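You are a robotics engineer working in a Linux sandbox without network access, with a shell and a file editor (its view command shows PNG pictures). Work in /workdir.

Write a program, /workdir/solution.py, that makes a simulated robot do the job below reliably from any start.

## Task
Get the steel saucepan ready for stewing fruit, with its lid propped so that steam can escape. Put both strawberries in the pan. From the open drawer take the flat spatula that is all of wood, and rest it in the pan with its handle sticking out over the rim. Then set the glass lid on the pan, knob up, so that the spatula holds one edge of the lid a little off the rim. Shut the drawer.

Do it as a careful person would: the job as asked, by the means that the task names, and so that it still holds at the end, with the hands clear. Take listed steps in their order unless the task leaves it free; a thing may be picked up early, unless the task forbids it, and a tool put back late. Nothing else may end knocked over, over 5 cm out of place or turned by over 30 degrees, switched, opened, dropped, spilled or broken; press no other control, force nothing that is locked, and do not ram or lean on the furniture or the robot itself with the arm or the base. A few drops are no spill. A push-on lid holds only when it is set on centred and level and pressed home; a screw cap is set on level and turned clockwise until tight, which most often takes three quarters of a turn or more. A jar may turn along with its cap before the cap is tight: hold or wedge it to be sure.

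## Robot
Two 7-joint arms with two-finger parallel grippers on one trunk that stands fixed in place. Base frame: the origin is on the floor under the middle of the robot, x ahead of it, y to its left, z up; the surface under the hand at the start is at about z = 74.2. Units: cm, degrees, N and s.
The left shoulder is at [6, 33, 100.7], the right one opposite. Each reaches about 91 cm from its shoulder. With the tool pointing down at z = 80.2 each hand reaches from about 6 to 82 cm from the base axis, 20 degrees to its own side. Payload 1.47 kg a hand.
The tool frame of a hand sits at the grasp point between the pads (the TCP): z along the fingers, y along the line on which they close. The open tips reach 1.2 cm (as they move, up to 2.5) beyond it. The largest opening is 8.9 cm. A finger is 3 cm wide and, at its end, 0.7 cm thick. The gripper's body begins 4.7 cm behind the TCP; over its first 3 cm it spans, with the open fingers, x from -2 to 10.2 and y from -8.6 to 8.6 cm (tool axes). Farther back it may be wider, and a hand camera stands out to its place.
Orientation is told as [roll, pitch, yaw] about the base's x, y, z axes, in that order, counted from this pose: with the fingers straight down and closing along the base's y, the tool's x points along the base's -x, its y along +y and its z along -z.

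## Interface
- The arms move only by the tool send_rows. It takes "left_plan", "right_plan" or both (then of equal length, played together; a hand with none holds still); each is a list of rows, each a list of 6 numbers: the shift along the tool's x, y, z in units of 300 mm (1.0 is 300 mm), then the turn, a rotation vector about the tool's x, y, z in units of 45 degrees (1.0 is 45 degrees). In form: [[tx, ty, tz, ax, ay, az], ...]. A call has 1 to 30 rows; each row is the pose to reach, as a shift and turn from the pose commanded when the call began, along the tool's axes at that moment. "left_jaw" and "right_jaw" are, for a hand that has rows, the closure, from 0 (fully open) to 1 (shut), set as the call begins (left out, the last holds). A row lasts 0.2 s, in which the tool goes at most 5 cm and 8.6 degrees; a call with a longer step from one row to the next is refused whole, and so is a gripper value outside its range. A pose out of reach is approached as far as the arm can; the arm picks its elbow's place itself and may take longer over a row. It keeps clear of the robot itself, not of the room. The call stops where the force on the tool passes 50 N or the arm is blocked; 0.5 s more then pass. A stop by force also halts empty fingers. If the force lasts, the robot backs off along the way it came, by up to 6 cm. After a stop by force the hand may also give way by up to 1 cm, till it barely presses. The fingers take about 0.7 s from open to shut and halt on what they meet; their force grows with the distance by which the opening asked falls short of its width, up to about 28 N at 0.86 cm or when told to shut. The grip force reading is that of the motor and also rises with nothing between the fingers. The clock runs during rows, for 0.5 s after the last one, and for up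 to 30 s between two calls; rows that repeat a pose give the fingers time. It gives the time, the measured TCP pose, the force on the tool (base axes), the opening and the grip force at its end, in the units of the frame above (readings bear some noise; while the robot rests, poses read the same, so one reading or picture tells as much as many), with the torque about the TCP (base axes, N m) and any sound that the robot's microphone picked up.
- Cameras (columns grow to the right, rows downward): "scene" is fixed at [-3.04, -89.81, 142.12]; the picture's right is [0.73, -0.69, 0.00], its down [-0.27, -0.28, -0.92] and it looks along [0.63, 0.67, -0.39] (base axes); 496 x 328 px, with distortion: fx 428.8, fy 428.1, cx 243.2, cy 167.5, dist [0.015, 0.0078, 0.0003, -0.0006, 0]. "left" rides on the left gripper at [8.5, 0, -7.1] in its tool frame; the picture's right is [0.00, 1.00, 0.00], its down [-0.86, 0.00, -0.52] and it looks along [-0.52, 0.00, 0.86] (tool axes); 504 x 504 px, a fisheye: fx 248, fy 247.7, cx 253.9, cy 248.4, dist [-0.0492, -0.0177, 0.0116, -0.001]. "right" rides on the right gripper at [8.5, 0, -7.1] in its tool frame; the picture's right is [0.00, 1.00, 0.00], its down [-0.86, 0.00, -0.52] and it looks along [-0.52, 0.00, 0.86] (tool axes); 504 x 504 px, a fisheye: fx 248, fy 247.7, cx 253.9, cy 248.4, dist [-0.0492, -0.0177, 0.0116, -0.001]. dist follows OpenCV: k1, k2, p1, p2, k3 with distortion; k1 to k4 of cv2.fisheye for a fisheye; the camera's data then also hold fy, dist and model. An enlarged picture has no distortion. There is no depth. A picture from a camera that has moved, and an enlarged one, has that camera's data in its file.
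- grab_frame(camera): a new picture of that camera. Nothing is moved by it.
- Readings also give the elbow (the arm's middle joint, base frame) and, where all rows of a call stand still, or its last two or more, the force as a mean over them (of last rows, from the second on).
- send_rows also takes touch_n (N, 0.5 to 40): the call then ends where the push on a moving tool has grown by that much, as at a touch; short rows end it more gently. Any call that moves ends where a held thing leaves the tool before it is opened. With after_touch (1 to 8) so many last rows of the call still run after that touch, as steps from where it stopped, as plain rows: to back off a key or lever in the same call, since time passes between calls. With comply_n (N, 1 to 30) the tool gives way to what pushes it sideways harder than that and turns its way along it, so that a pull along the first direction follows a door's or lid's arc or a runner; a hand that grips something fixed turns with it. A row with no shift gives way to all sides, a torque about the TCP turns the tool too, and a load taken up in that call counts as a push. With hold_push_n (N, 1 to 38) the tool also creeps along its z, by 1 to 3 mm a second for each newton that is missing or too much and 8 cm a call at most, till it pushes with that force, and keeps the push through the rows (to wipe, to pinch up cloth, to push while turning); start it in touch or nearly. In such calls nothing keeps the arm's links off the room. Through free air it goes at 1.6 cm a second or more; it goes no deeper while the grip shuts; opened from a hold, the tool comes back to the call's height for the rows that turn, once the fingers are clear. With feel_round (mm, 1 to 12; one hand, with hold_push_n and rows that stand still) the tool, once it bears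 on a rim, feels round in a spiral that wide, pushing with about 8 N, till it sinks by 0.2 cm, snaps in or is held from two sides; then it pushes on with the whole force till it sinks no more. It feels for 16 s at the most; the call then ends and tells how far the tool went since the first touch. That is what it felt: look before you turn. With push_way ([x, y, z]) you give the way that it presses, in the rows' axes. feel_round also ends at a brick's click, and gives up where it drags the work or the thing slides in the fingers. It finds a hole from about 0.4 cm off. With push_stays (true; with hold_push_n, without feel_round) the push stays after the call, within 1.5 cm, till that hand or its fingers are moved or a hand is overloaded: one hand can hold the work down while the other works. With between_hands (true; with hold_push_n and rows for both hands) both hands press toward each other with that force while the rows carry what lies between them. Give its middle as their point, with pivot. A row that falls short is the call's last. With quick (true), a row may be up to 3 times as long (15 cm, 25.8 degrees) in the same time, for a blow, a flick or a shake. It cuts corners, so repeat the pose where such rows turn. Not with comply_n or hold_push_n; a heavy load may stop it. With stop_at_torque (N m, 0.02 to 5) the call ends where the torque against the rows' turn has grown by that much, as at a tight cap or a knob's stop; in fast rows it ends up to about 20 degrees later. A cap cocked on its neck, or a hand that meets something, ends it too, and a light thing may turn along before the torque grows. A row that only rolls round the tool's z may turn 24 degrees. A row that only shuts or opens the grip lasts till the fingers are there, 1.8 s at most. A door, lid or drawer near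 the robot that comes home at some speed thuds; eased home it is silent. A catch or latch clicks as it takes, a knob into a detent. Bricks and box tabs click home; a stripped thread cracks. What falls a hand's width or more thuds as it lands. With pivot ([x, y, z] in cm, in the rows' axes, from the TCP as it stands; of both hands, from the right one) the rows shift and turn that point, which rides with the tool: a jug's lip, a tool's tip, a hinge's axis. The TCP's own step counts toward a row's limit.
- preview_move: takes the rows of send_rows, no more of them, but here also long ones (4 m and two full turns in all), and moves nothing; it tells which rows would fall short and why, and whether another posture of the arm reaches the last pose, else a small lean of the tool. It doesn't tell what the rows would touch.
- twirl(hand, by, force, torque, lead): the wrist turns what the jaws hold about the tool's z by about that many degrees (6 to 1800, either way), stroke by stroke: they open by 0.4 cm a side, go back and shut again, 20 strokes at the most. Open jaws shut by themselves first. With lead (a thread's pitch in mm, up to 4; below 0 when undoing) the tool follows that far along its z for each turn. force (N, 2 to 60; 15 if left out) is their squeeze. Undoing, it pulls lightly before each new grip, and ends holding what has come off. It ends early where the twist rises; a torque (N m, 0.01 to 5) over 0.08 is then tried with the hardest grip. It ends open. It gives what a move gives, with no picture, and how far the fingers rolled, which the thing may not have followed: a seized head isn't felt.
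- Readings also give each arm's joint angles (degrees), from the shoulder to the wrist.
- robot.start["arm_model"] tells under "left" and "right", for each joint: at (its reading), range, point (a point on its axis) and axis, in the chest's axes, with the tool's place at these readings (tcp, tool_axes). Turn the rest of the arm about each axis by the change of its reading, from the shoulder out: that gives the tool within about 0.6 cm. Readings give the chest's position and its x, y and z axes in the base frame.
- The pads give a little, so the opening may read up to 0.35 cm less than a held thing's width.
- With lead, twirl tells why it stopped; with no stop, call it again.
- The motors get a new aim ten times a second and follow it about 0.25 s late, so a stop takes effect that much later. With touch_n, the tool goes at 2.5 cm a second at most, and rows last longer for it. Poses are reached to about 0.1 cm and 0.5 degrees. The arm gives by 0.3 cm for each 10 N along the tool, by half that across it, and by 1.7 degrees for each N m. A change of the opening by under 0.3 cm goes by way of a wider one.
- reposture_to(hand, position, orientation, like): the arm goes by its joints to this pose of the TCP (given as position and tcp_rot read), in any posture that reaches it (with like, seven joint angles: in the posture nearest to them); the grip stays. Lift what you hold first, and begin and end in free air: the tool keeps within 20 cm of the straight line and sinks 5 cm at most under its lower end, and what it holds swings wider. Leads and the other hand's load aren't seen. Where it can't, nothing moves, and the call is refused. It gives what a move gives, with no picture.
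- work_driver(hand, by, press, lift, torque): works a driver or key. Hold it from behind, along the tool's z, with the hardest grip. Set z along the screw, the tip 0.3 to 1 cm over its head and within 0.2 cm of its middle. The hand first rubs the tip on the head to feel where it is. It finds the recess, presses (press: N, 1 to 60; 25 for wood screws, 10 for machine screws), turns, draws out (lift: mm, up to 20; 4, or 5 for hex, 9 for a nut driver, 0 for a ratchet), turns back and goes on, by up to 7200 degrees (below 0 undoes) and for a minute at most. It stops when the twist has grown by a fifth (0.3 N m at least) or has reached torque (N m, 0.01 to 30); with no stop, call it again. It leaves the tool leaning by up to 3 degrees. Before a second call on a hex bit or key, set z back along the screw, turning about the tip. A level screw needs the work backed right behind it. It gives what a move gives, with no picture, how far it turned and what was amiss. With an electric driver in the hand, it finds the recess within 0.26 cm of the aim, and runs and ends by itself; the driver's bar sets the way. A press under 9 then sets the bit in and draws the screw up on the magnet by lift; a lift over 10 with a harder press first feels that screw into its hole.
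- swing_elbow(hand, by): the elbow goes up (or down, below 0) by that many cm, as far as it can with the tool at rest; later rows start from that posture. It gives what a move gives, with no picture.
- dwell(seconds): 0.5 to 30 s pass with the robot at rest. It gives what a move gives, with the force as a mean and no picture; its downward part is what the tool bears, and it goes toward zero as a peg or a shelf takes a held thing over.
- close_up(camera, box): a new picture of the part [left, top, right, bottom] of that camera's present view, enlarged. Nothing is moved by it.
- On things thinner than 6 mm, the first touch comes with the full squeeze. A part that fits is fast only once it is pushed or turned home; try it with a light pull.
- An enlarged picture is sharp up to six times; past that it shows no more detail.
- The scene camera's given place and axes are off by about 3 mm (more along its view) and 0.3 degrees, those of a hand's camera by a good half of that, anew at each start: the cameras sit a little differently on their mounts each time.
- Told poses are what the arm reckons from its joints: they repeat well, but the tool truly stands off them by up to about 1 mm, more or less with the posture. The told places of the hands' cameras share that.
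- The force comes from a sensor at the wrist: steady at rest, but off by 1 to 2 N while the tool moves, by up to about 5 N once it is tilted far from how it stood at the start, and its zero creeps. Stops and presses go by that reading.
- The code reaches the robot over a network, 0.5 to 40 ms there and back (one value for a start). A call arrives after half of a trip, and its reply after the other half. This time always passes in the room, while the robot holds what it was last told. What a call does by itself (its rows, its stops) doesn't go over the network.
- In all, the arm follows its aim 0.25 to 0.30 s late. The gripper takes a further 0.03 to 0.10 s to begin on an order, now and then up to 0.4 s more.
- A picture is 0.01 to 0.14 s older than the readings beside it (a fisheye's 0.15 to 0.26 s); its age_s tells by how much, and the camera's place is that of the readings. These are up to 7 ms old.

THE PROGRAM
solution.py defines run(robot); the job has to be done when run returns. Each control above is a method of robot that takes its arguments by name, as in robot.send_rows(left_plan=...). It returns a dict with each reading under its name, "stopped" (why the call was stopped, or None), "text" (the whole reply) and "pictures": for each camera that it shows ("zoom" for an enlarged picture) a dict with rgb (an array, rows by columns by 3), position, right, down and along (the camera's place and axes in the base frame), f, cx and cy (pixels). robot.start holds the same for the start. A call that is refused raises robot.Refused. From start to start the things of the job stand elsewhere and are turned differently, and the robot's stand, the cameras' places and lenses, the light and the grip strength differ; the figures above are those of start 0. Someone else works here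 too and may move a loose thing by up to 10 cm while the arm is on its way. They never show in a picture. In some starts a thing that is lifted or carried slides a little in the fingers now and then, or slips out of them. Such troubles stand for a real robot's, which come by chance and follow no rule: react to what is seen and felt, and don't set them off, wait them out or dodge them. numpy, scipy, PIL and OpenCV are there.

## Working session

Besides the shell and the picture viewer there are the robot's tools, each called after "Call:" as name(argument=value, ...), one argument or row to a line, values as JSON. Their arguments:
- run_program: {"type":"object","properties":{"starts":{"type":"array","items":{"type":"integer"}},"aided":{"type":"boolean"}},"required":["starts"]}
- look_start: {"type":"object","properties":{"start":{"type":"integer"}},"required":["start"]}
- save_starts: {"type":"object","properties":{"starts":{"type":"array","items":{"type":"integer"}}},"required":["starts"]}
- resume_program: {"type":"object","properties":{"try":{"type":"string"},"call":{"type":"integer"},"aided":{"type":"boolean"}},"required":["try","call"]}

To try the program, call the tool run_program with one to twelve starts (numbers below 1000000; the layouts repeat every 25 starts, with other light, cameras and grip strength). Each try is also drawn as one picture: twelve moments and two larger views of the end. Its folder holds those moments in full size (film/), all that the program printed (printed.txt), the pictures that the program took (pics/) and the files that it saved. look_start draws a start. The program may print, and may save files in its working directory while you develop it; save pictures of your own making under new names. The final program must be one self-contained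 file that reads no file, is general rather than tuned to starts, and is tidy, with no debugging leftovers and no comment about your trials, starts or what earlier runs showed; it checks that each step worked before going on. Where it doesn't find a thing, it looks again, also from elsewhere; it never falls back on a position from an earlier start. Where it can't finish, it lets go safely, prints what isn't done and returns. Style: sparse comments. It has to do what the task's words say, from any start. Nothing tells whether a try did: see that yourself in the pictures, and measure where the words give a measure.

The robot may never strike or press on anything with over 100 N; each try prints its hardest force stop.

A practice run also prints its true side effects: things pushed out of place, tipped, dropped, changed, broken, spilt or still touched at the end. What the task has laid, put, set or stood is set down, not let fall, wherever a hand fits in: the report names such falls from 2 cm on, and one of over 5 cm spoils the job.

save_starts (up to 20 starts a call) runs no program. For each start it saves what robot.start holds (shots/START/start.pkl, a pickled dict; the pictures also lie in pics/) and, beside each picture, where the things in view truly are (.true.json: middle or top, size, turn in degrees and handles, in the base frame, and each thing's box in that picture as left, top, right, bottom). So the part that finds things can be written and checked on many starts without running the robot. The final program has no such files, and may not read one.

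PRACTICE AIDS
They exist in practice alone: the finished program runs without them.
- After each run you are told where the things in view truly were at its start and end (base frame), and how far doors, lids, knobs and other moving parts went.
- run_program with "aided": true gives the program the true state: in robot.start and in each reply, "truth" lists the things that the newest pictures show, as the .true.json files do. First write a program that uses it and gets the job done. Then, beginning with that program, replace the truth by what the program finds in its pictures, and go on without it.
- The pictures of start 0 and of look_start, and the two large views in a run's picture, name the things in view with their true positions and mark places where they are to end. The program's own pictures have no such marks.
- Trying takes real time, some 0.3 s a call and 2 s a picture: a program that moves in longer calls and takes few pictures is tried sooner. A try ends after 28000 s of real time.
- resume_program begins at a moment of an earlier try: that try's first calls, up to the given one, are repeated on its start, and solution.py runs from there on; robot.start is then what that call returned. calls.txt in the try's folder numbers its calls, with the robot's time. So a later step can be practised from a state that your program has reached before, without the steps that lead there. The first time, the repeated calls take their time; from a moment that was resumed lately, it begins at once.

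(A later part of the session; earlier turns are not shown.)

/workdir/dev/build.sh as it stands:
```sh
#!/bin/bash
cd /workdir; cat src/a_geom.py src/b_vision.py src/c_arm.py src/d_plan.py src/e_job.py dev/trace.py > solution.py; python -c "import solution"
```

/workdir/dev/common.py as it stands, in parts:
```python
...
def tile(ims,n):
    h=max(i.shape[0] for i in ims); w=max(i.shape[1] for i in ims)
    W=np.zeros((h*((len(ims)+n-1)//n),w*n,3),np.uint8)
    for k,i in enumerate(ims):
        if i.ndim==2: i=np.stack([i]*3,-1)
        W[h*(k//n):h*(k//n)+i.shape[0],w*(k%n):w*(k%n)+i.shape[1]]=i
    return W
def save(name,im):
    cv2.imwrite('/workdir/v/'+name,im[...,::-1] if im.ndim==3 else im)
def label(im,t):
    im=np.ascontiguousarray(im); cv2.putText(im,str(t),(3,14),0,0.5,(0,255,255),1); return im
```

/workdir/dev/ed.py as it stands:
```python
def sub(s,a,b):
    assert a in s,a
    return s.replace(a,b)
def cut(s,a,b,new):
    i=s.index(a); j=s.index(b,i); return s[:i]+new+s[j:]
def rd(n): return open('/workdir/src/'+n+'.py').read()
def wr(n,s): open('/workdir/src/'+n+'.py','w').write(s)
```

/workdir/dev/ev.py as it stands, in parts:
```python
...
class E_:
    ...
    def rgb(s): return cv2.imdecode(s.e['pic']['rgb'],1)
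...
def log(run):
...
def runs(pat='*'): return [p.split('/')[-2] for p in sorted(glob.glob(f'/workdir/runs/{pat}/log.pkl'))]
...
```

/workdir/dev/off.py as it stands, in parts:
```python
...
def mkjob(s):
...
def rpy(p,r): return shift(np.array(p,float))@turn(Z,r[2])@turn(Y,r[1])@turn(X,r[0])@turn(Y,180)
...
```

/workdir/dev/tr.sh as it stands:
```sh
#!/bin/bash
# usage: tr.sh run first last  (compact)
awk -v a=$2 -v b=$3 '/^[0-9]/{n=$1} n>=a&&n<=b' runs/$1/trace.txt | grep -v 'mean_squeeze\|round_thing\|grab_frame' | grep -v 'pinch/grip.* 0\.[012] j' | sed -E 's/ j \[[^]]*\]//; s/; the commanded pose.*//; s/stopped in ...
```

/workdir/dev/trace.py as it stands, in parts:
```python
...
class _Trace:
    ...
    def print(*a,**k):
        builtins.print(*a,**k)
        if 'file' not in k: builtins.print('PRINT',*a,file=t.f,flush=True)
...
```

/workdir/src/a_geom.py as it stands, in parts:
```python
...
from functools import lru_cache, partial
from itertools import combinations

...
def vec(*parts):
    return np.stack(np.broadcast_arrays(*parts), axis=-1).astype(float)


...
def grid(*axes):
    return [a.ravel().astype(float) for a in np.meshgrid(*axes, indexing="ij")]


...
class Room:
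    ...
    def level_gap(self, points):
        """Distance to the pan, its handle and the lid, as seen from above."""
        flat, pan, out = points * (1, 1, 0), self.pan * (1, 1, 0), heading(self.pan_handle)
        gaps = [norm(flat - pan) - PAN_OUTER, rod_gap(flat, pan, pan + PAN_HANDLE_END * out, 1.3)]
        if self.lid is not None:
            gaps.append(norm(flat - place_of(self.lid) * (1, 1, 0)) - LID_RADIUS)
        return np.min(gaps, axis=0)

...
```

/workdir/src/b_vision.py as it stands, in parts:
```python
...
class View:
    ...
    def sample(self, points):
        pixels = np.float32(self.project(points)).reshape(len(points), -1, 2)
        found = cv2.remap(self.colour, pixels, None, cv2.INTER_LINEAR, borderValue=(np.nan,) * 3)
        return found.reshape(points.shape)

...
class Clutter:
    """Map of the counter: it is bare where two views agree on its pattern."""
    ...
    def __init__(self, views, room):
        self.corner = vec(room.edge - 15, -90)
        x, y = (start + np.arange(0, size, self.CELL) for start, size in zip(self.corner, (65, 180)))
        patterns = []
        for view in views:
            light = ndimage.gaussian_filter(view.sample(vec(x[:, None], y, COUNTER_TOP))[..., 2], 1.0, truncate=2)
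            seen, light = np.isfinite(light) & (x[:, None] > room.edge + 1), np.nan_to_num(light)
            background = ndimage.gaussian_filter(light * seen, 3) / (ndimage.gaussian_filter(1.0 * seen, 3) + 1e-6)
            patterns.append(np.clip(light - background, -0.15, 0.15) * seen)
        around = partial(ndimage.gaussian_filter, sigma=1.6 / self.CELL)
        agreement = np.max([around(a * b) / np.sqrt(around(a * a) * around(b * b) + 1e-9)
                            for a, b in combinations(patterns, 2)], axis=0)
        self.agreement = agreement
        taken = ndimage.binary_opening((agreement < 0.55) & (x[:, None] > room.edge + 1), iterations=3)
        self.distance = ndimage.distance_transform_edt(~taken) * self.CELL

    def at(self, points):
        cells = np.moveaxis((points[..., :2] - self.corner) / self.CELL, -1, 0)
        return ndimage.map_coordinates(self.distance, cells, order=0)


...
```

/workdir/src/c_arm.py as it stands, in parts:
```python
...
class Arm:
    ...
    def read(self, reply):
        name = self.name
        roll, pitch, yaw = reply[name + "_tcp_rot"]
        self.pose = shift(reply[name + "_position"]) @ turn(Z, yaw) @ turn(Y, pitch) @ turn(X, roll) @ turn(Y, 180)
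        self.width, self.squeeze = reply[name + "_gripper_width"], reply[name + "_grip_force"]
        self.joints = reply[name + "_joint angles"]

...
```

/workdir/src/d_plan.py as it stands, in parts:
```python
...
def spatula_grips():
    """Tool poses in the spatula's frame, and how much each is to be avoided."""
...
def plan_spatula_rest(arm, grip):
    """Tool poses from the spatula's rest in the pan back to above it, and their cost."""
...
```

```bash
cd /workdir; grep -n 'pinch' runs/026_start31/trace.txt | sed -E 's/ j \[[^]]*\]//' | sed -E 's/\[[^]]*\] \[[^]]*\] F//' | cut -c1-150 | head -60; ls runs/026_start31; sed -n 1,5p runs/026_start31/calls.txt
```

```text
42:25 t39 put_berries_in/move_berry/take_berry/pinch/grip l  [0.2, 0.3, -0.3] w 4.33 0.0
43:26 t40 put_berries_in/move_berry/take_berry/pinch/grip l  [0.3, 0.0, -0.2] w 4.25 0.1
44:27 t41 put_berries_in/move_berry/take_berry/pinch/grip l  [0.5, 0.2, 0.1] w 4.25 0.0
45:28 t42 put_berries_in/move_berry/take_berry/pinch/grip l  [0.1, 0.1, -0.1] w 4.25 0.1
46:29 t43 put_berries_in/move_berry/take_berry/pinch/grip l  [0.0, 0.1, -0.2] w 4.1 0.0
47:30 t44 put_berries_in/move_berry/take_berry/pinch/grip l  [0.1, 0.1, -0.2] w 4.1 0.0
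48:31 t44 put_berries_in/move_berry/take_berry/pinch/grip l  [0.3, 0.2, -0.1] w 4.1 0.0
49:32 t46 put_berries_in/move_berry/take_berry/pinch/grip l  [0.1, 0.0, 0.0] w 3.98 0.1
50:33 t46 put_berries_in/move_berry/take_berry/pinch/grip l  [0.3, -0.1, 0.0] w 3.98 0.0
51:34 t47 put_berries_in/move_berry/take_berry/pinch/grip l  [0.1, -0.2, -0.2] w 3.98 0.0
52:35 t48 put_berries_in/move_berry/take_berry/pinch/grip l  [0.3, -0.2, -0.2] w 3.78 0.0
53:36 t50 put_berries_in/move_berry/take_berry/pinch/grip l  [0.1, -0.3, -0.3] w 3.67 0.0
54:37 t51 put_berries_in/move_berry/take_berry/pinch/grip l  [0.0, 0.0, -0.3] w 3.55 0.1
55:38 t52 put_berries_in/move_berry/take_berry/pinch/grip l  [0.0, -0.3, -0.1] w 3.43 0.1
56:39 t53 put_berries_in/move_berry/take_berry/pinch/grip l  [0.0, -0.2, 0.0] w 3.31 0.6
57:40 t54 put_berries_in/move_berry/take_berry/pinch/mean_squeeze r  [0.1, -0.4, -0.2] w 0.55 0.2
58:41 t55 put_berries_in/move_berry/take_berry/pinch/mean_squeeze r  [0.1, -0.6, 0.0] w 0.55 0.1
59:42 t57 put_berries_in/move_berry/take_berry/pinch/grip l  [0.2, -0.2, -0.3] w 3.2 4.4
60:43 t58 put_berries_in/move_berry/take_berry/pinch/mean_squeeze r  [-0.1, -0.4, -0.1] w 0.55 0.2
61:44 t59 put_berries_in/move_berry/take_berry/pinch/mean_squeeze r  [-0.1, -0.3, -0.1] w 0.55 0.0
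92:67 t93 put_berries_in/move_berry/take_berry/pinch/grip l  [0.3, 0.2, -0.3] w 4.29 0.1
93:68 t94 put_berries_in/move_berry/take_berry/pinch/grip l  [0.4, 0.4, -0.2] w 4.17 0.1
94:69 t95 put_berries_in/move_berry/take_berry/pinch/grip l  [0.5, 0.1, -0.7] w 4.17 0.1
95:70 t96 put_berries_in/move_berry/take_berry/pinch/grip l  [0.3, 0.4, -0.4] w 4.17 0.0
96:71 t97 put_berries_in/move_berry/take_berry/pinch/grip l  [0.3, 0.1, -0.3] w 4.06 0.0
97:72 t98 put_berries_in/move_berry/take_berry/pinch/grip l  [0.6, 0.1, -0.2] w 4.06 0.0
98:73 t98 put_berries_in/move_berry/take_berry/pinch/grip l  [0.2, 0.2, -0.5] w 4.06 0.1
99:74 t100 put_berries_in/move_berry/take_berry/pinch/grip l  [0.2, 0.1, -0.3] w 3.86 0.0
100:75 t101 put_berries_in/move_berry/take_berry/pinch/grip l  [0.2, 0.2, -0.3] w 3.74 0.0
101:76 t102 put_berries_in/move_berry/take_berry/pinch/grip l  [0.7, 0.1, -0.2] w 3.59 0.1
102:77 t104 put_berries_in/move_berry/take_berry/pinch/grip l  [0.5, 0.2, -0.2] w 3.47 0.0
103:78 t105 put_berries_in/move_berry/take_berry/pinch/grip l  [0.2, 0.3, -0.2] w 3.35 0.1
104:79 t106 put_berries_in/move_berry/take_berry/pinch/grip l  [0.1, 0.1, -0.6] w 3.28 0.4
105:80 t107 put_berries_in/move_berry/take_berry/pinch/mean_squeeze r  [0.0, -0.2, -0.3] w 0.55 0.1
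106:81 t108 put_berries_in/move_berry/take_berry/pinch/mean_squeeze r  [0.0, -0.2, -0.2] w 0.55 0.1
107:82 t110 put_berries_in/move_berry/take_berry/pinch/grip l  [0.3, 0.2, -0.2] w 3.16 4.8
108:83 t110 put_berries_in/move_berry/take_berry/pinch/mean_squeeze r  [-0.2, -0.3, -0.2] w 0.55 0.0
109:84 t112 put_berries_in/move_berry/take_berry/pinch/mean_squeeze r  [-0.1, -0.5, -0.3] w 0.55 0.0
135:106 t149 put_berries_in/move_berry/take_berry/pinch/grip r  [-0.4, -0.2, -0.3] w 4.37 0.1
136:107 t150 put_berries_in/move_berry/take_berry/pinch/grip r  [-0.4, -0.1, -0.1] w 4.29 0.1
137:108 t151 put_berries_in/move_berry/take_berry/pinch/grip r  [-0.3, 0.1, 0.0] w 4.29 0.0
138:109 t152 put_berries_in/move_berry/take_berry/pinch/grip r  [-0.4, -0.2, 0.0] w 4.29 0.0
139:110 t153 put_berries_in/move_berry/take_berry/pinch/grip r  [-0.5, -0.3, -0.2] w 4.1 0.0
140:111 t154 put_berries_in/move_berry/take_berry/pinch/grip r  [-0.3, -0.1, -0.1] w 4.1 0.0
141:112 t155 put_berries_in/move_berry/take_berry/pinch/grip r  [-0.3, 0.0, -0.1] w 4.1 0.0
142:113 t156 put_berries_in/move_berry/take_berry/pinch/grip r  [-0.4, 0.0, -0.1] w 3.98 0.1
143:114 t157 put_berries_in/move_berry/take_berry/pinch/grip r  [-0.3, -0.2, -0.2] w 3.86 0.2
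144:115 t158 put_berries_in/move_berry/take_berry/pinch/mean_squeeze r  [-0.6, 0.1, -0.2] w 3.86 0.2
145:116 t159 put_berries_in/move_berry/take_berry/pinch/mean_squeeze r  [-0.3, -0.1, -0.3] w 3.86 0.1
146:117 t160 put_berries_in/move_berry/take_berry/pinch/grip r  [-0.6, 0.0, 0.0] w 3.74 0.0
147:118 t162 put_berries_in/move_berry/take_berry/pinch/grip r  [-0.4, 0.0, 0.0] w 3.59 0.2
148:119 t163 put_berries_in/move_berry/take_berry/pinch/mean_squeeze r  [-0.3, 0.1, -0.1] w 3.59 0.1
149:120 t164 put_berries_in/move_berry/take_berry/pinch/mean_squeeze r  [-0.4, 0.1, 0.1] w 3.59 0.0
150:121 t165 put_berries_in/move_berry/take_berry/pinch/grip r  [-0.5, 0.2, 0.0] w 3.43 0.0
152:122 t166 put_berries_in/move_berry/take_berry/pinch/grip r  [-0.4, 0.3, -0.2] w 3.31 0.5
153:123 t167 put_berries_in/move_berry/take_berry/pinch/mean_squeeze r  [-0.4, 0.1, -0.2] w 3.31 0.4
154:124 t168 put_berries_in/move_berry/take_berry/pinch/mean_squeeze r  [-0.5, 0.2, -0.2] w 3.31 0.8
155:125 t170 put_berries_in/move_berry/take_berry/pinch/grip r  [-0.6, 0.0, 0.0] w 4.41 2.4
156:126 t171 put_berries_in/move_berry/take_berry/pinch/mean_squeeze r  [-0.5, 0.0, 0.2] w 3.12 16.0
157:127 t172 put_berries_in/move_berry/take_berry/pinch/mean_squeeze r  [-0.2, -0.2, -0.3] w 2.96 0.4
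calls.txt
film
film.png
log.pkl
pics
printed.txt
solution.py
trace.txt
1 0.1 s grab_frame
2 0.1 s grab_frame
3 2.4 s send_rows
4 3.9 s send_rows
5 8.8 s send_rows
```

```bash
cd /workdir; dev/tr.sh 026_start33 105 225 170
```

```text
106 t137 close_on_spatula/T r [37.0,-17.9,83.8] -0,-0,-172 w 2.57 0.0
  SEE flat_spatula [41.2,-17.8,74.8] az-173 el0 tilt0 | 0.59 0.59
  SEE spatula_again [41.2,-17.8,74.8] az-173 el0 tilt0 | 0.59 0.59
108 t140 close_on_spatula/feel r [37.1,-18.2,77.9] -0,0,-173 w 2.57 0.1
109 t142 close_on_spatula/feel r [37.1,-18.2,76.7] -0,0,-173 w 2.61 0.1 STOP8 touch
110 t143 close_on_spatula/move r [37.1,-18.1,76.8] -0,0,-173 w 2.57 0.1
  SEE flat_spatula [48.3,-10.0,74.8] az175 el0 tilt0 | 0.67 0.58
  SEE spatula_again [48.3,-10.0,74.8] az175 el0 tilt0 | 0.67 0.58
112 t145 close_on_spatula/move r [37.0,-18.1,83.7] 0,0,-172 w 2.57 0.0
114 t146 look_for_spatula/T r [31.6,-17.5,100.9] 0,12,-179 w 2.57 0.0
  SEE flat_spatula [40.8,-17.8,74.8] az-173 el0 tilt0 | 0.57
117 t149 close_on_spatula/T r [37.5,-18.1,83.9] 0,20,-172 w 2.61 0.1
  SEE flat_spatula [41.0,-17.8,74.8] az-172 el0 tilt0 | 0.56 0.56
  SEE spatula_again [41.0,-17.8,74.8] az-172 el0 tilt0 | 0.56 0.56
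119 t153 close_on_spatula/feel r [39.0,-18.0,78.2] 0,20,-171 w 2.57 0.1
120 t155 close_on_spatula/feel r [39.2,-17.9,77.0] 0,20,-171 w 2.61 0.1 STOP8 touch
  TRUE spat [41.1,-17.9,74.8] 7.0 0
  TRUE centre top drawer [41.0,9.3,76.5] None None
121 t156 close_on_spatula/move r [39.2,-17.9,77.1] 0,20,-171 w 2.57 0.0
  SEE flat_spatula [41.2,-17.9,74.8] az-173 el0 tilt0 | 0.61 0.55
  SEE spatula_again [41.2,-17.9,74.8] az-173 el0 tilt0 | 0.61 0.55
123 t157 close_on_spatula/grip r [39.2,-17.9,77.1] 0,20,-171 w 1.17 24.3
  TRUE spat [41.1,-17.8,74.8] 8.0 5
124 t160 lift_spatula/move r [40.5,-16.1,86.7] 0,5,-171 w 0.0 19.6 STOP9 left-tool
  TRUE spat [41.0,-17.6,74.8] 8.0 0
125 t161 lift_spatula/move r [40.4,-16.2,86.5] -0,5,-171 w 0.0 19.1
PRINT rest_spatula: the right hand lost what it held
126 t162 let_go/grip r [40.4,-16.2,86.5] -0,5,-171 w 1.01 0.0
128 t166 aim_camera/T r [61.5,9.4,114.3] -15,22,-160 w 1.01 0.0
  SEE pan [68.9,18.4,91.0] | 0.57 0.37
  SEE resting_spatula None | 0.11
132 t167 aim_camera/T l [48.5,41.5,114.1] 15,60,149 w 4.02 0.0
135 t170 look_for_spatula/T r [31.7,-16.1,104.9] -0,11,179 w 2.61 0.1
138 t171 look_for_spatula/T r [36.8,-8.1,105.0] 0,0,179 w 2.61 0.1
141 t173 look_for_spatula/T r [36.8,-24.1,104.9] -0,0,179 w 2.61 0.2
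  SEE flat_spatula [41.2,-17.3,74.8] az-172 el0 tilt0 | 0.57
  SEE stray_spatula [40.9,-17.3,74.3] az-172 el-1 tilt1 | 0.46
144 t177 close_on_spatula/T r [35.0,-18.1,83.7] 0,-0,-172 w 2.61 0.0
  SEE flat_spatula [41.1,-17.2,74.8] az-172 el0 tilt0 | 0.60 0.60
  SEE spatula_again [41.1,-17.2,74.8] az-172 el0 tilt0 | 0.60 0.60
146 t180 close_on_spatula/feel r [35.0,-18.0,77.9] -0,-0,-171 w 2.61 0.1
147 t182 close_on_spatula/feel r [35.0,-18.1,76.7] 0,-0,-171 w 2.61 0.0 STOP8 touch
148 t183 close_on_spatula/move r [35.0,-18.1,76.8] -0,-0,-171 w 2.61 0.2
  SEE flat_spatula [40.5,-17.7,74.8] az-172 el0 tilt0 | 0.60 0.57
  SEE spatula_again [40.5,-17.7,74.8] az-172 el0 tilt0 | 0.60 0.57
150 t185 close_on_spatula/grip r [35.0,-18.1,76.8] -0,-0,-171 w 1.25 24.2
  TRUE spat [41.0,-17.2,74.8] 8.0 2
151 t187 lift_spatula/move r [33.8,-16.3,84.6] 0,-8,-171 w 0.0 19.6 STOP9 left-tool
  TRUE spat [40.1,-16.5,74.8] 6.0 20
152 t188 lift_spatula/move r [33.8,-16.3,84.5] 0,-8,-171 w 0.0 19.3
PRINT rest_spatula: the right hand lost what it held
153 t190 let_go/grip r [33.8,-16.3,84.5] 0,-8,-171 w 1.01 0.1
154 t191 withdraw/move r [33.8,-16.2,90.5] 0,-8,-171 w 1.01 0.0
156 t194 aim_camera/T r [61.7,9.4,114.3] -15,22,-160 w 1.01 0.1
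  SEE pan [68.9,18.5,91.0] | 0.55 0.39
  SEE resting_spatula None | 0.12
161 t197 look_for_spatula/T r [31.7,-15.4,104.9] -0,12,179 w 2.61 0.1
164 t198 look_for_spatula/T r [36.8,-7.4,105.0] 0,-0,-180 w 2.61 0.2
167 t200 look_for_spatula/T r [36.7,-23.5,104.9] 0,0,-180 w 2.61 0.0
  SEE flat_spatula [39.8,-16.6,74.8] az-174 el0 tilt0 | 0.50
  SEE stray_spatula [38.7,-16.7,72.6] az-174 el0 tilt0 | 0.48
PRINT rest_spatula: no grip on the spatula
170 t205 aim_camera/T r [61.6,9.5,114.5] -15,22,-160 w 2.61 0.0
  SEE pan [68.8,18.5,91.0] | 0.57 0.39
  SEE resting_spatula None | 0.12
175 t208 look_for_spatula/T r [31.8,-15.4,105.0] -0,12,-179 w 2.61 0.1
178 t210 look_for_spatula/T r [36.8,-7.4,105.0] 0,0,-179 w 2.61 0.1
181 t211 look_for_spatula/T r [36.7,-23.4,105.0] -0,0,-179 w 2.61 0.1
  SEE flat_spatula [40.2,-16.4,74.8] az-174 el0 tilt0 | 0.58
  SEE stray_spatula [40.1,-16.4,73.8] az-174 el2 tilt2 | 0.48
PRINT rest_spatula: no grip on the spatula
184 t217 aim_camera/T r [61.6,9.5,114.4] -14,22,-160 w 2.61 0.1
  SEE pan [68.7,18.5,91.0] | 0.58 0.38
  SEE resting_spatula None | 0.11
189 t220 look_for_spatula/T r [31.8,-15.4,105.0] 0,11,-179 w 2.61 0.1
192 t222 look_for_spatula/T r [36.8,-7.3,104.9] 0,-0,-179 w 2.61 0.0
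195 t223 look_for_spatula/T r [36.7,-23.4,105.0] -0,0,180 w 2.61 0.2
  SEE flat_spatula [40.3,-16.2,74.8] az-174 el0 tilt0 | 0.59
  SEE stray_spatula [40.1,-16.2,74.0] az-174 el1 tilt1 | 0.49
198 t228 close_on_spatula/T r [32.7,-16.9,83.7] 0,-0,-174 w 2.61 0.0
  SEE flat_spatula [40.1,-16.3,74.8] az-174 el0 tilt0 | 0.61 0.61
  SEE spatula_again [40.1,-16.3,74.8] az-174 el0 tilt0 | 0.61 0.61
200 t231 close_on_spatula/feel r [32.4,-17.0,77.9] 0,-0,-174 w 2.61 0.0
201 t233 close_on_spatula/feel r [32.4,-17.0,76.7] 0,0,-174 w 2.61 0.2 STOP7 touch
202 t234 close_on_spatula/move r [32.4,-17.0,76.8] 0,0,-174 w 2.61 0.0
  SEE flat_spatula [37.5,-16.8,74.8] az6 el0 tilt0 | 0.64 0.52
  SEE spatula_again [37.5,-16.8,74.8] az6 el0 tilt0 | 0.64 0.52
204 t236 close_on_spatula/move r [32.4,-17.0,83.7] -0,0,-174 w 2.61 0.1
206 t237 look_for_spatula/T r [31.8,-16.3,104.9] -0,11,-179 w 2.61 0.0
209 t239 look_for_spatula/T r [36.8,-8.2,104.9] -0,0,-180 w 2.61 0.1
212 t242 look_for_spatula/T r [36.8,-24.2,104.9] 0,0,-180 w 2.61 0.0
  SEE flat_spatula [40.1,-16.3,74.8] az-174 el0 tilt0 | 0.60
  SEE stray_spatula [39.9,-16.3,74.8] az-174 el-2 tilt2 | 0.49
215 t246 close_on_spatula/T r [32.5,-17.1,83.7] -0,0,-174 w 2.61 0.0
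  SEE flat_spatula [40.0,-16.3,74.8] az-174 el0 tilt0 | 0.60 0.60
  SEE spatula_again [40.0,-16.3,74.8] az-174 el0 tilt0 | 0.60 0.60
217 t249 close_on_spatula/feel r [32.4,-17.0,77.9] -0,0,-174 w 2.61 0.0
218 t251 close_on_spatula/feel r [32.4,-16.9,76.7] -0,0,-174 w 2.61 0.1 STOP7 touch
219 t252 close_on_spatula/move r [32.4,-16.9,76.8] -0,0,-174 w 2.61 0.1
  SEE flat_spatula [39.3,-16.7,74.8] az-174 el0 tilt0 | 0.52 0.52
  SEE spatula_again [39.3,-16.7,74.8] az-174 el0 tilt0 | 0.52 0.52
221 t254 close_on_spatula/grip r [32.4,-16.9,76.8] -0,0,-174 w 1.25 23.8
  TRUE spat [40.1,-16.2,74.8] 6.0 18
222 t259 lift_spatula/move r [25.7,-16.3,104.1] -0,-20,-174 w 1.25 24.3
  TRUE spat [32.2,-15.7,99.6] 6.0 26
PRINT rest_spatula: no room to change the grip on the spatula
223 t266 recover/feel r [27.2,-16.3,91.2] -0,-20,-174 w 1.25 24.0
  TRUE spat [33.7,-15.7,86.6] 6.0 26
224 t272 recover/feel r [33.1,-16.4,83.9] 0,-7,-174 w 1.25 24.6
  TRUE spat [40.5,-15.7,80.9] 6.0 19
225 t277 recover/feel r [32.4,-17.0,76.7] -0,0,-174 w 1.25 24.0 STOP18 touch
  TRUE spat [40.1,-16.3,74.8] 6.0 14
```

```bash
cd /workdir; cat runs/026_start33/printed.txt; cat > dev/t5.py <<'E'
exec(open('/workdir/dev/ev.py').read())
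L=log('026_start33')
ims=[label(e.rgb.copy(),str(e.n)) for e in L if e.n in (104,111,122,136,149,203)]
save('a.png',tile(ims,3))
print(L[-1].room.edge,L[-1].room.front,L[-1].room.end); 
for k,t in L[-1].T.items(): print(k,t['centre'],t.get('size'),t.get('yaw'))
E
python dev/t5.py
```

```text
rest_spatula: the right hand lost what it held
rest_spatula: the right hand lost what it held
rest_spatula: no grip on the spatula
rest_spatula: no grip on the spatula
rest_spatula: no room to change the grip on the spatula
Not done: spatula resting in the pan; lid propped on the spatula; drawer shut
48.07 20.6 -29.8
strawberry3.4 [70.4, 16.1, 92.9] [4.0, 3.4, 3.2] -40.0
saucepan [65.6, 10.5, 95.9] [34.4, 17.8, 9.7] -113.0
strawberry3.2 [68.4, 18.8, 92.8] [4.0, 3.2, 3.0] 157.0
wooden spatula [40.1, -16.5, 74.8] [29.7, 5.7, 1.1] 6.0
centre top drawer [41.1, 9.3, 76.5] None None
saucepan lid [59.9, -27.6, 93.9] [18.0, 18.0, 5.8] 150.0
pastry brush [44.3, -9.0, 74.8] [20.6, 3.6, 1.1] 0.0
tongs [44.9, 2.5, 75.7] [26.9, 4.5, 3.0] 0.0
slotted spoon [44.3, 12.0, 75.4] [32.4, 6.6, 2.3] 0.0
turner [44.3, 40.0, 75.2] [32.7, 7.7, 1.9] 0.0
whisk [44.3, 30.0, 76.9] [28.9, 5.6, 5.3] 0.0
cereal bowl [87.0, 47.7, 94.4] [15.0, 14.8, 6.8] -90.0
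portable cooktop heat dial [84.9, -6.0, 94.7] None None
portable cooktop [102.5, 2.0, 94.2] [29.0, 34.0, 6.5] -90.0
blender speed dial [100.7, 42.0, 99.5] None None
left top drawer [70.4, 88.2, 76.6] None None
kitchen scale [92.0, 68.0, 91.9] [17.0, 22.0, 1.8] -90.0
kitchen scale tare button [83.4, 62.5, 92.9] None None
slice of bread [88.4, -32.1, 92.3] None None
side plate [88.5, -32.0, 92.0] [20.0, 19.7, 2.0] -90.0
```

View /workdir/v/a.png

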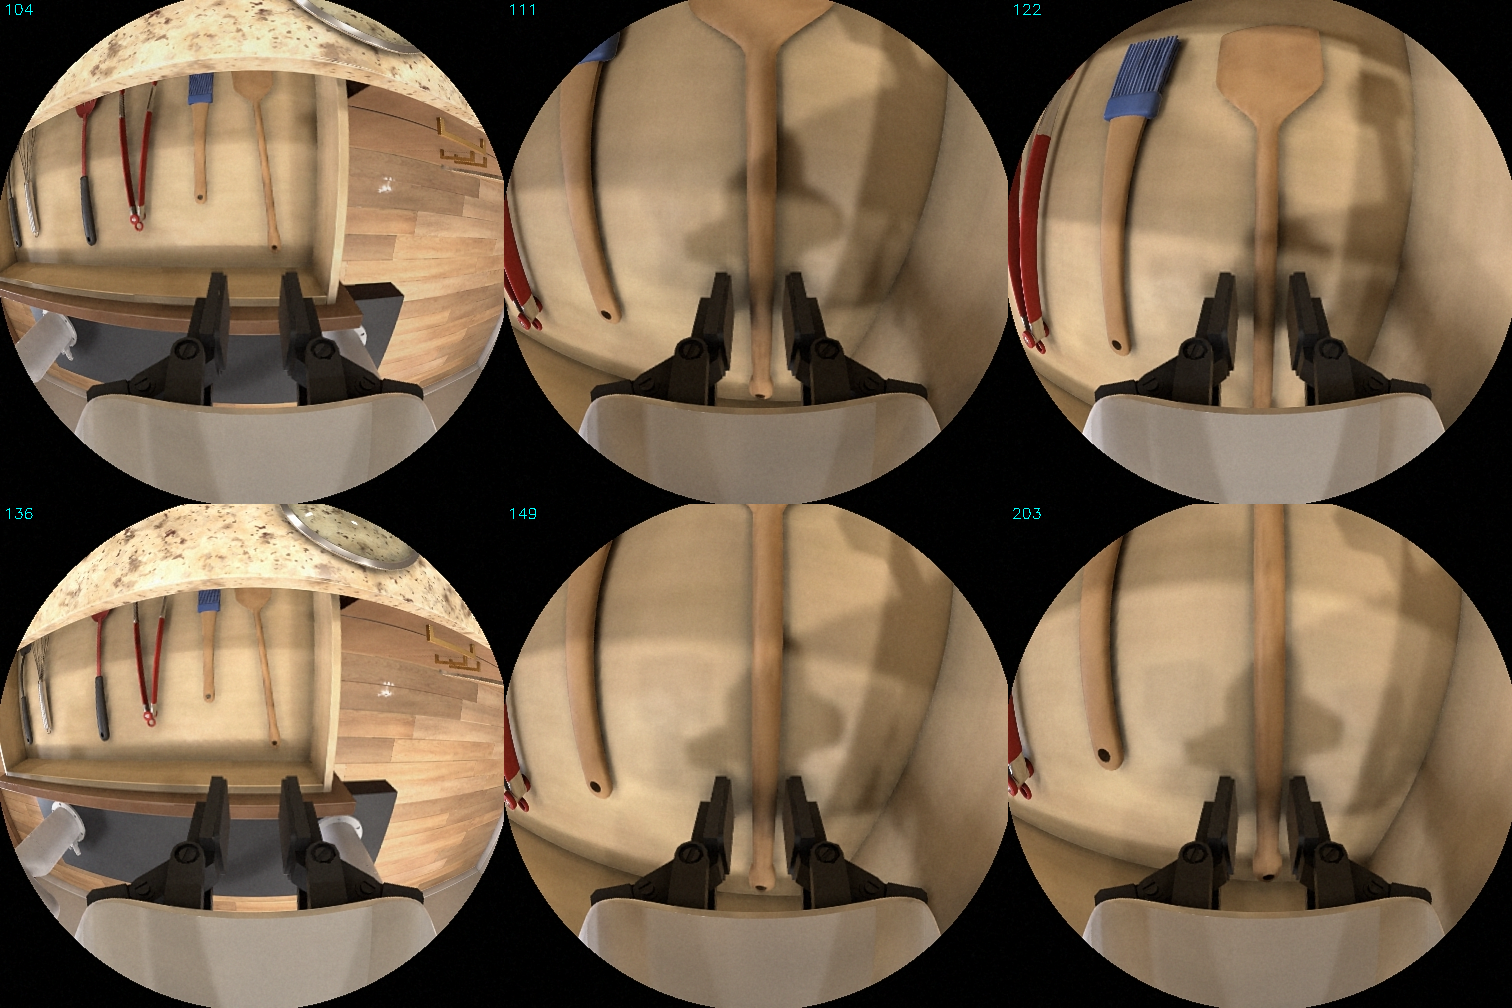

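```bash
cd /workdir; cat > dev/t5.py <<'E'
exec(open('/workdir/dev/off.py').read())
j=mkjob(33); room=j.room; arm=j.right
L=log('026_start33')
views=[e.view for e in L if 'sweep' in e.who][:4]
room.clutter=Clutter(views,room)
room.berries=[vec(70.4,16.1,92.9),vec(68.4,18.8,92.8)]
j.left.pose=j.left.aim=rpy([48.5,41.5,114.1],[15,60,149])
grips,cost=spatula_grips()
along, facing, lean = grid((9, 11, 13, 15, 17, 19, 21, 22.5, 24, 25.5, 27, 28), (180, 0), np.arange(0, 51, 5))
c=np.array([plan_spatula_rest(arm,g)[1] for g in grips])
print(np.round(np.minimum(c,99).reshape(12,2,-1)[:,0],0))
im=np.uint8(np.clip(room.clutter.distance*25,0,255))[::-1,::-1]
x,y=(s+np.arange(0,z,0.4) for s,z in zip(room.clutter.corner,(65,180)))
P=vec(x[:,None],y,91)
g=np.uint8(np.clip(room.level_gap(P)*25,0,255))[::-1,::-1]
o=np.nanmedian([np.exp(v.sample(P))-8 for v in views],axis=0)[::-1,::-1]
a=np.vstack([np.uint8(np.nan_to_num(o)),np.dstack([im,g,np.minimum(im,g)])])
save('a.png',cv2.resize(a,None,fx=2.5,fy=2.5))
E
python dev/t5.py 2>&1 | grep -v Warn
```

```text
[[99. 99. 99. 99. 99. 99. 99. 99. 99. 99. 99.]
 [99. 99. 99. 99. 99. 99. 99. 99. 99. 99. 99.]
 [99. 99. 99. 99. 99. 99. 99. 99. 99. 99. 99.]
 [99. 99. 99. 99. 99. 99. 99. 99. 99. 99. 99.]
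 [99. 99. 99. 99. 99. 99. 99. 99. 99. 99. 99.]
 [99. 99. 99. 99. 99. 99. 99. 99. 99. 99.  1.]
 [99. 99. 99. 99. 99. 99. 99. 99. 99.  4.  0.]
 [99. 99. 99. 99. 99. 99. 99. 99. 99.  2.  0.]
 [99. 99. 99. 99. 99. 99. 99. 99. 99.  1.  0.]
 [99. 99. 99. 99. 99. 99. 99. 99.  4.  0.  0.]
 [99. 99. 99. 99. 99. 99. 99. 99.  3.  0.  0.]
 [99. 99. 99. 99. 99. 99. 99. 99.  2.  0.  0.]]
```

View /workdir/v/a.png

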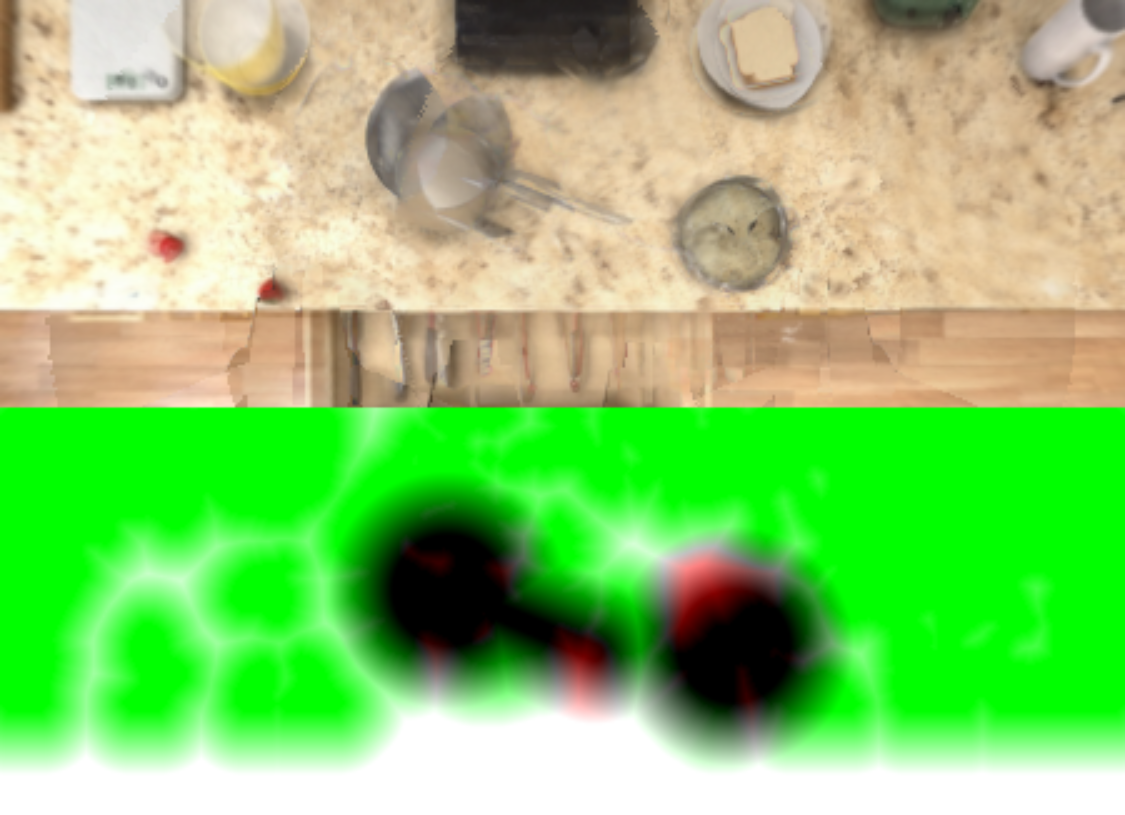

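```bash
cd /workdir; cat > dev/clut.py <<'E'
exec(open('/workdir/dev/ev.py').read())
warnings.simplefilter('ignore')
out=[]
for r in runs(sys.argv[1]):
    L=log(r); room=L[2].room
    views=[e.view for e in L if 'sweep' in e.who][:4]
    c=Clutter(views,room)
    x,y=(s+np.arange(0,z,0.4) for s,z in zip(c.corner,(65,180)))
    P=vec(x[:,None],y,91)
    o=np.uint8(np.nan_to_num(np.nanmedian([np.exp(v.sample(P))-8 for v in views],axis=0)))
    d=c.at(P); o[d==0]=o[d==0]*0.55+np.array([0,0,110])
    out.append(label(np.ascontiguousarray(o[::-1,::-1][:130]),r))
save('a.png',tile(out,3))
E
python dev/clut.py '02[56]*'
```

```text
(no output)
```

View /workdir/v/a.png

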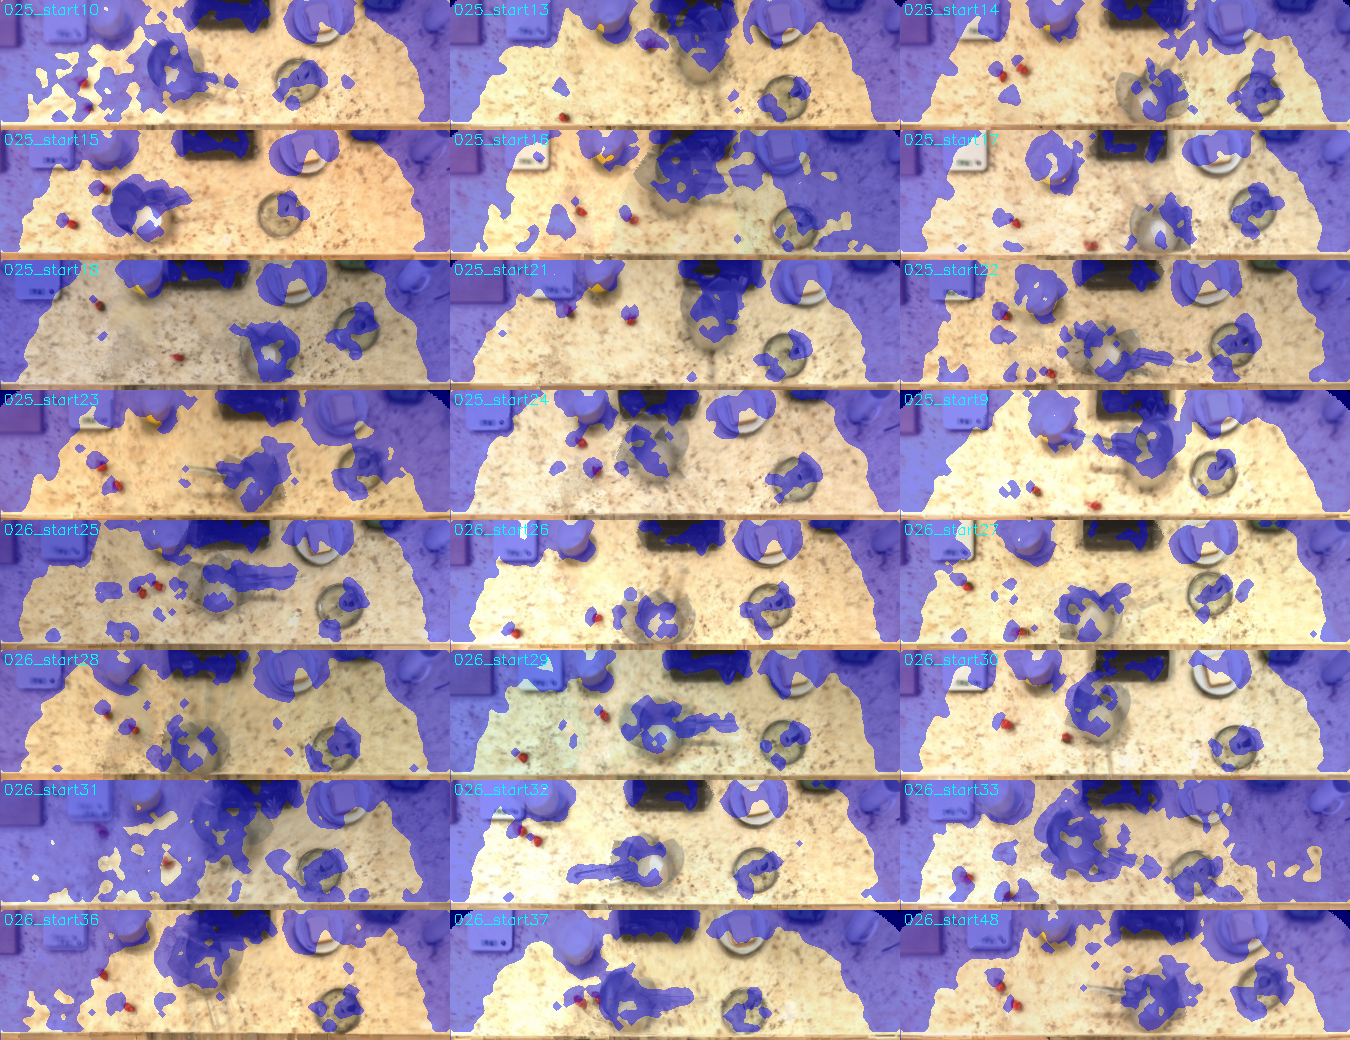

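```bash
cd /workdir; python - <<'E'
exec(open('/workdir/dev/ed.py').read())
s=rd('b_vision')
s=cut(s,"        agreement = np.max([around(a * b)","        taken = ndimage.binary_opening",'''        agreement = 0
        for a, b in combinations(patterns, 2):
            b = max((np.roll(b, cells, (0, 1)) for cells in product(range(-2, 3), repeat=2)), key=lambda b: np.sum(a * b))
            agreement = np.maximum(agreement, around(a * b) / np.sqrt(around(a * a) * around(b * b) + 1e-9))
''')
wr('b_vision',s)
s=rd('a_geom'); s=sub(s,"import combinations","import combinations, product"); wr('a_geom',s)
E
python dev/clut.py '02[56]*'
```

```text
(no output)
```

View /workdir/v/a.png

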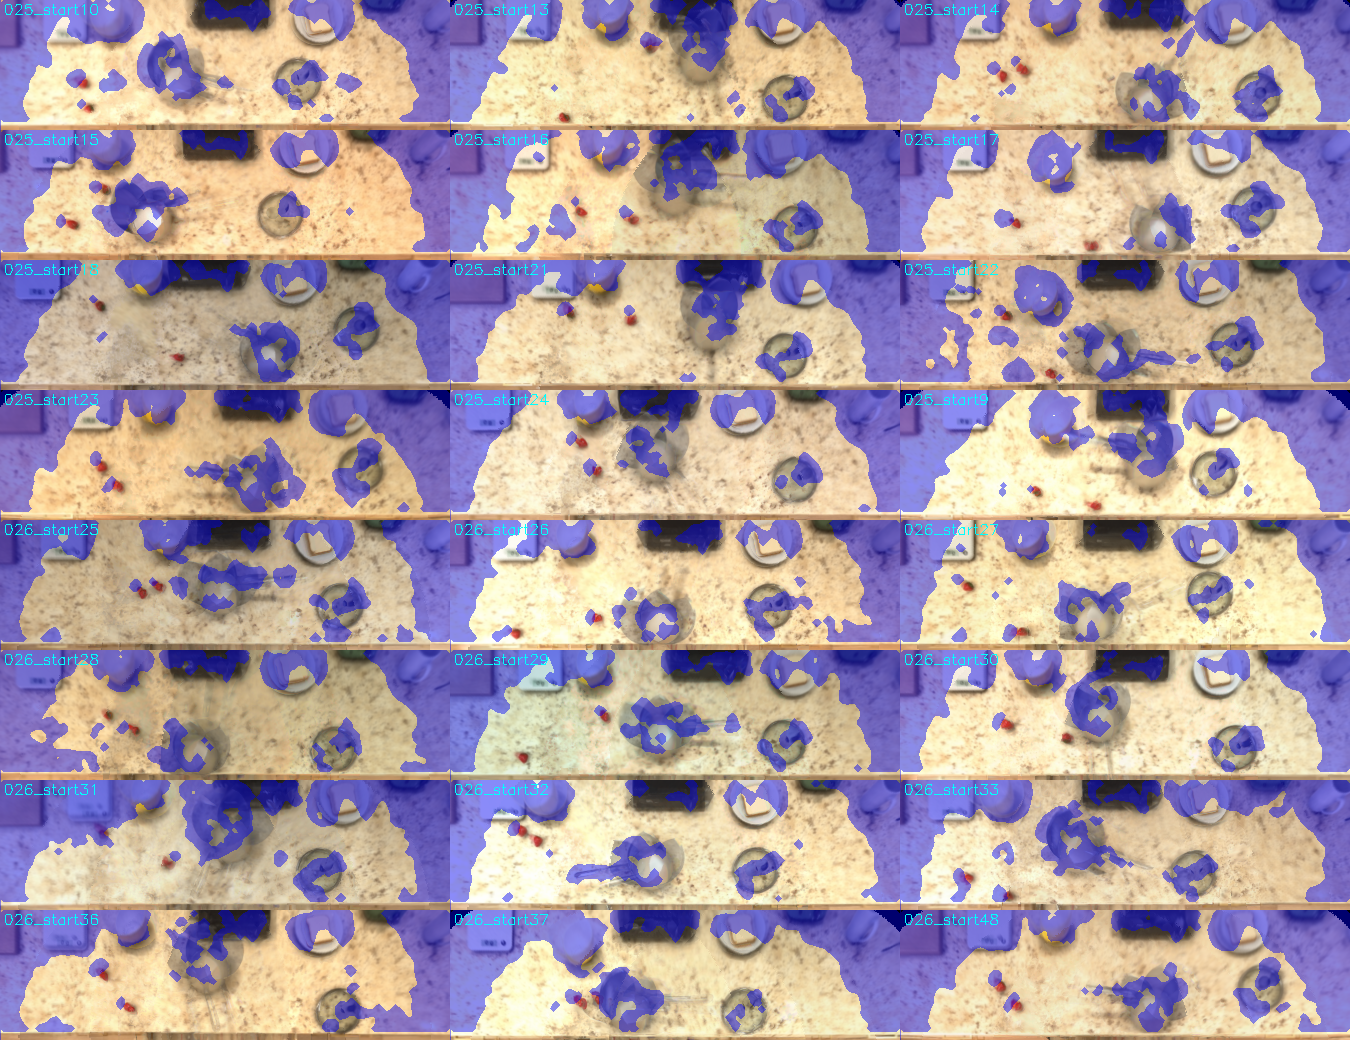

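```bash
cd /workdir; python - <<'E'
exec(open('/workdir/dev/ed.py').read())
s=rd('b_vision')
s=cut(s,"        for a, b in combinations(patterns, 2):","        taken = ndimage.binary_opening",'''        for a, other in combinations(patterns, 2):
            nudged = [np.roll(other, cells, (0, 1)) for cells in product(range(-2, 3), repeat=2)]
            for b in sorted(nudged, key=lambda b: -np.sum(a * b))[:3]:
                agreement = np.maximum(agreement, around(a * b) / np.sqrt(around(a * a) * around(b * b) + 1e-9))
''')
s=sub(s,"(agreement < 0.55)","(agreement < 0.58)")
wr('b_vision',s)
E
python dev/clut.py '02[56]*'
```

```text
(no output)
```

View /workdir/v/a.png

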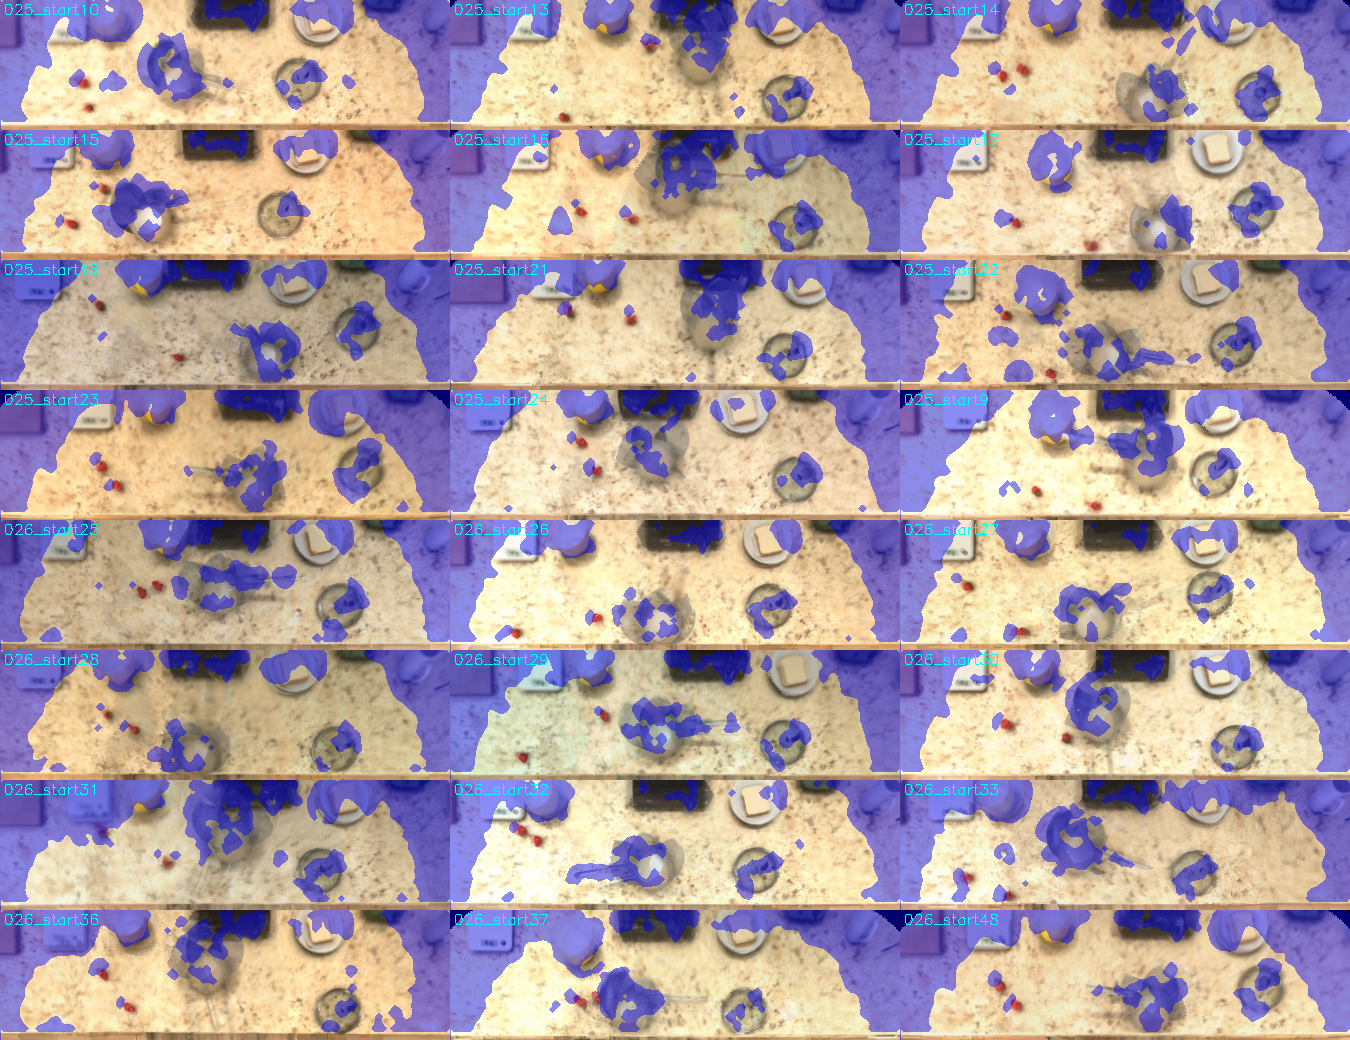

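```bash
cd /workdir; python - <<'E'
exec(open('/workdir/dev/ed.py').read())
s=rd('b_vision')
s=cut(s,"        for a, other in combinations(patterns, 2):","        taken = ndimage.binary_opening",'''        for a, other in combinations(patterns, 2):
            nudged = [np.roll(other, cells, (0, 1)) for cells in product(range(-2, 3), repeat=2)]
            for b in other, max(nudged, key=lambda b: np.sum((a * b)[x < room.edge + 25])):
                agreement = np.maximum(agreement, around(a * b) / np.sqrt(around(a * a) * around(b * b) + 1e-9))
''')
s=sub(s,"(agreement < 0.58)","(agreement < 0.55)")
wr('b_vision',s)
E
python dev/clut.py '02[56]*'
```

```text
(no output)
```

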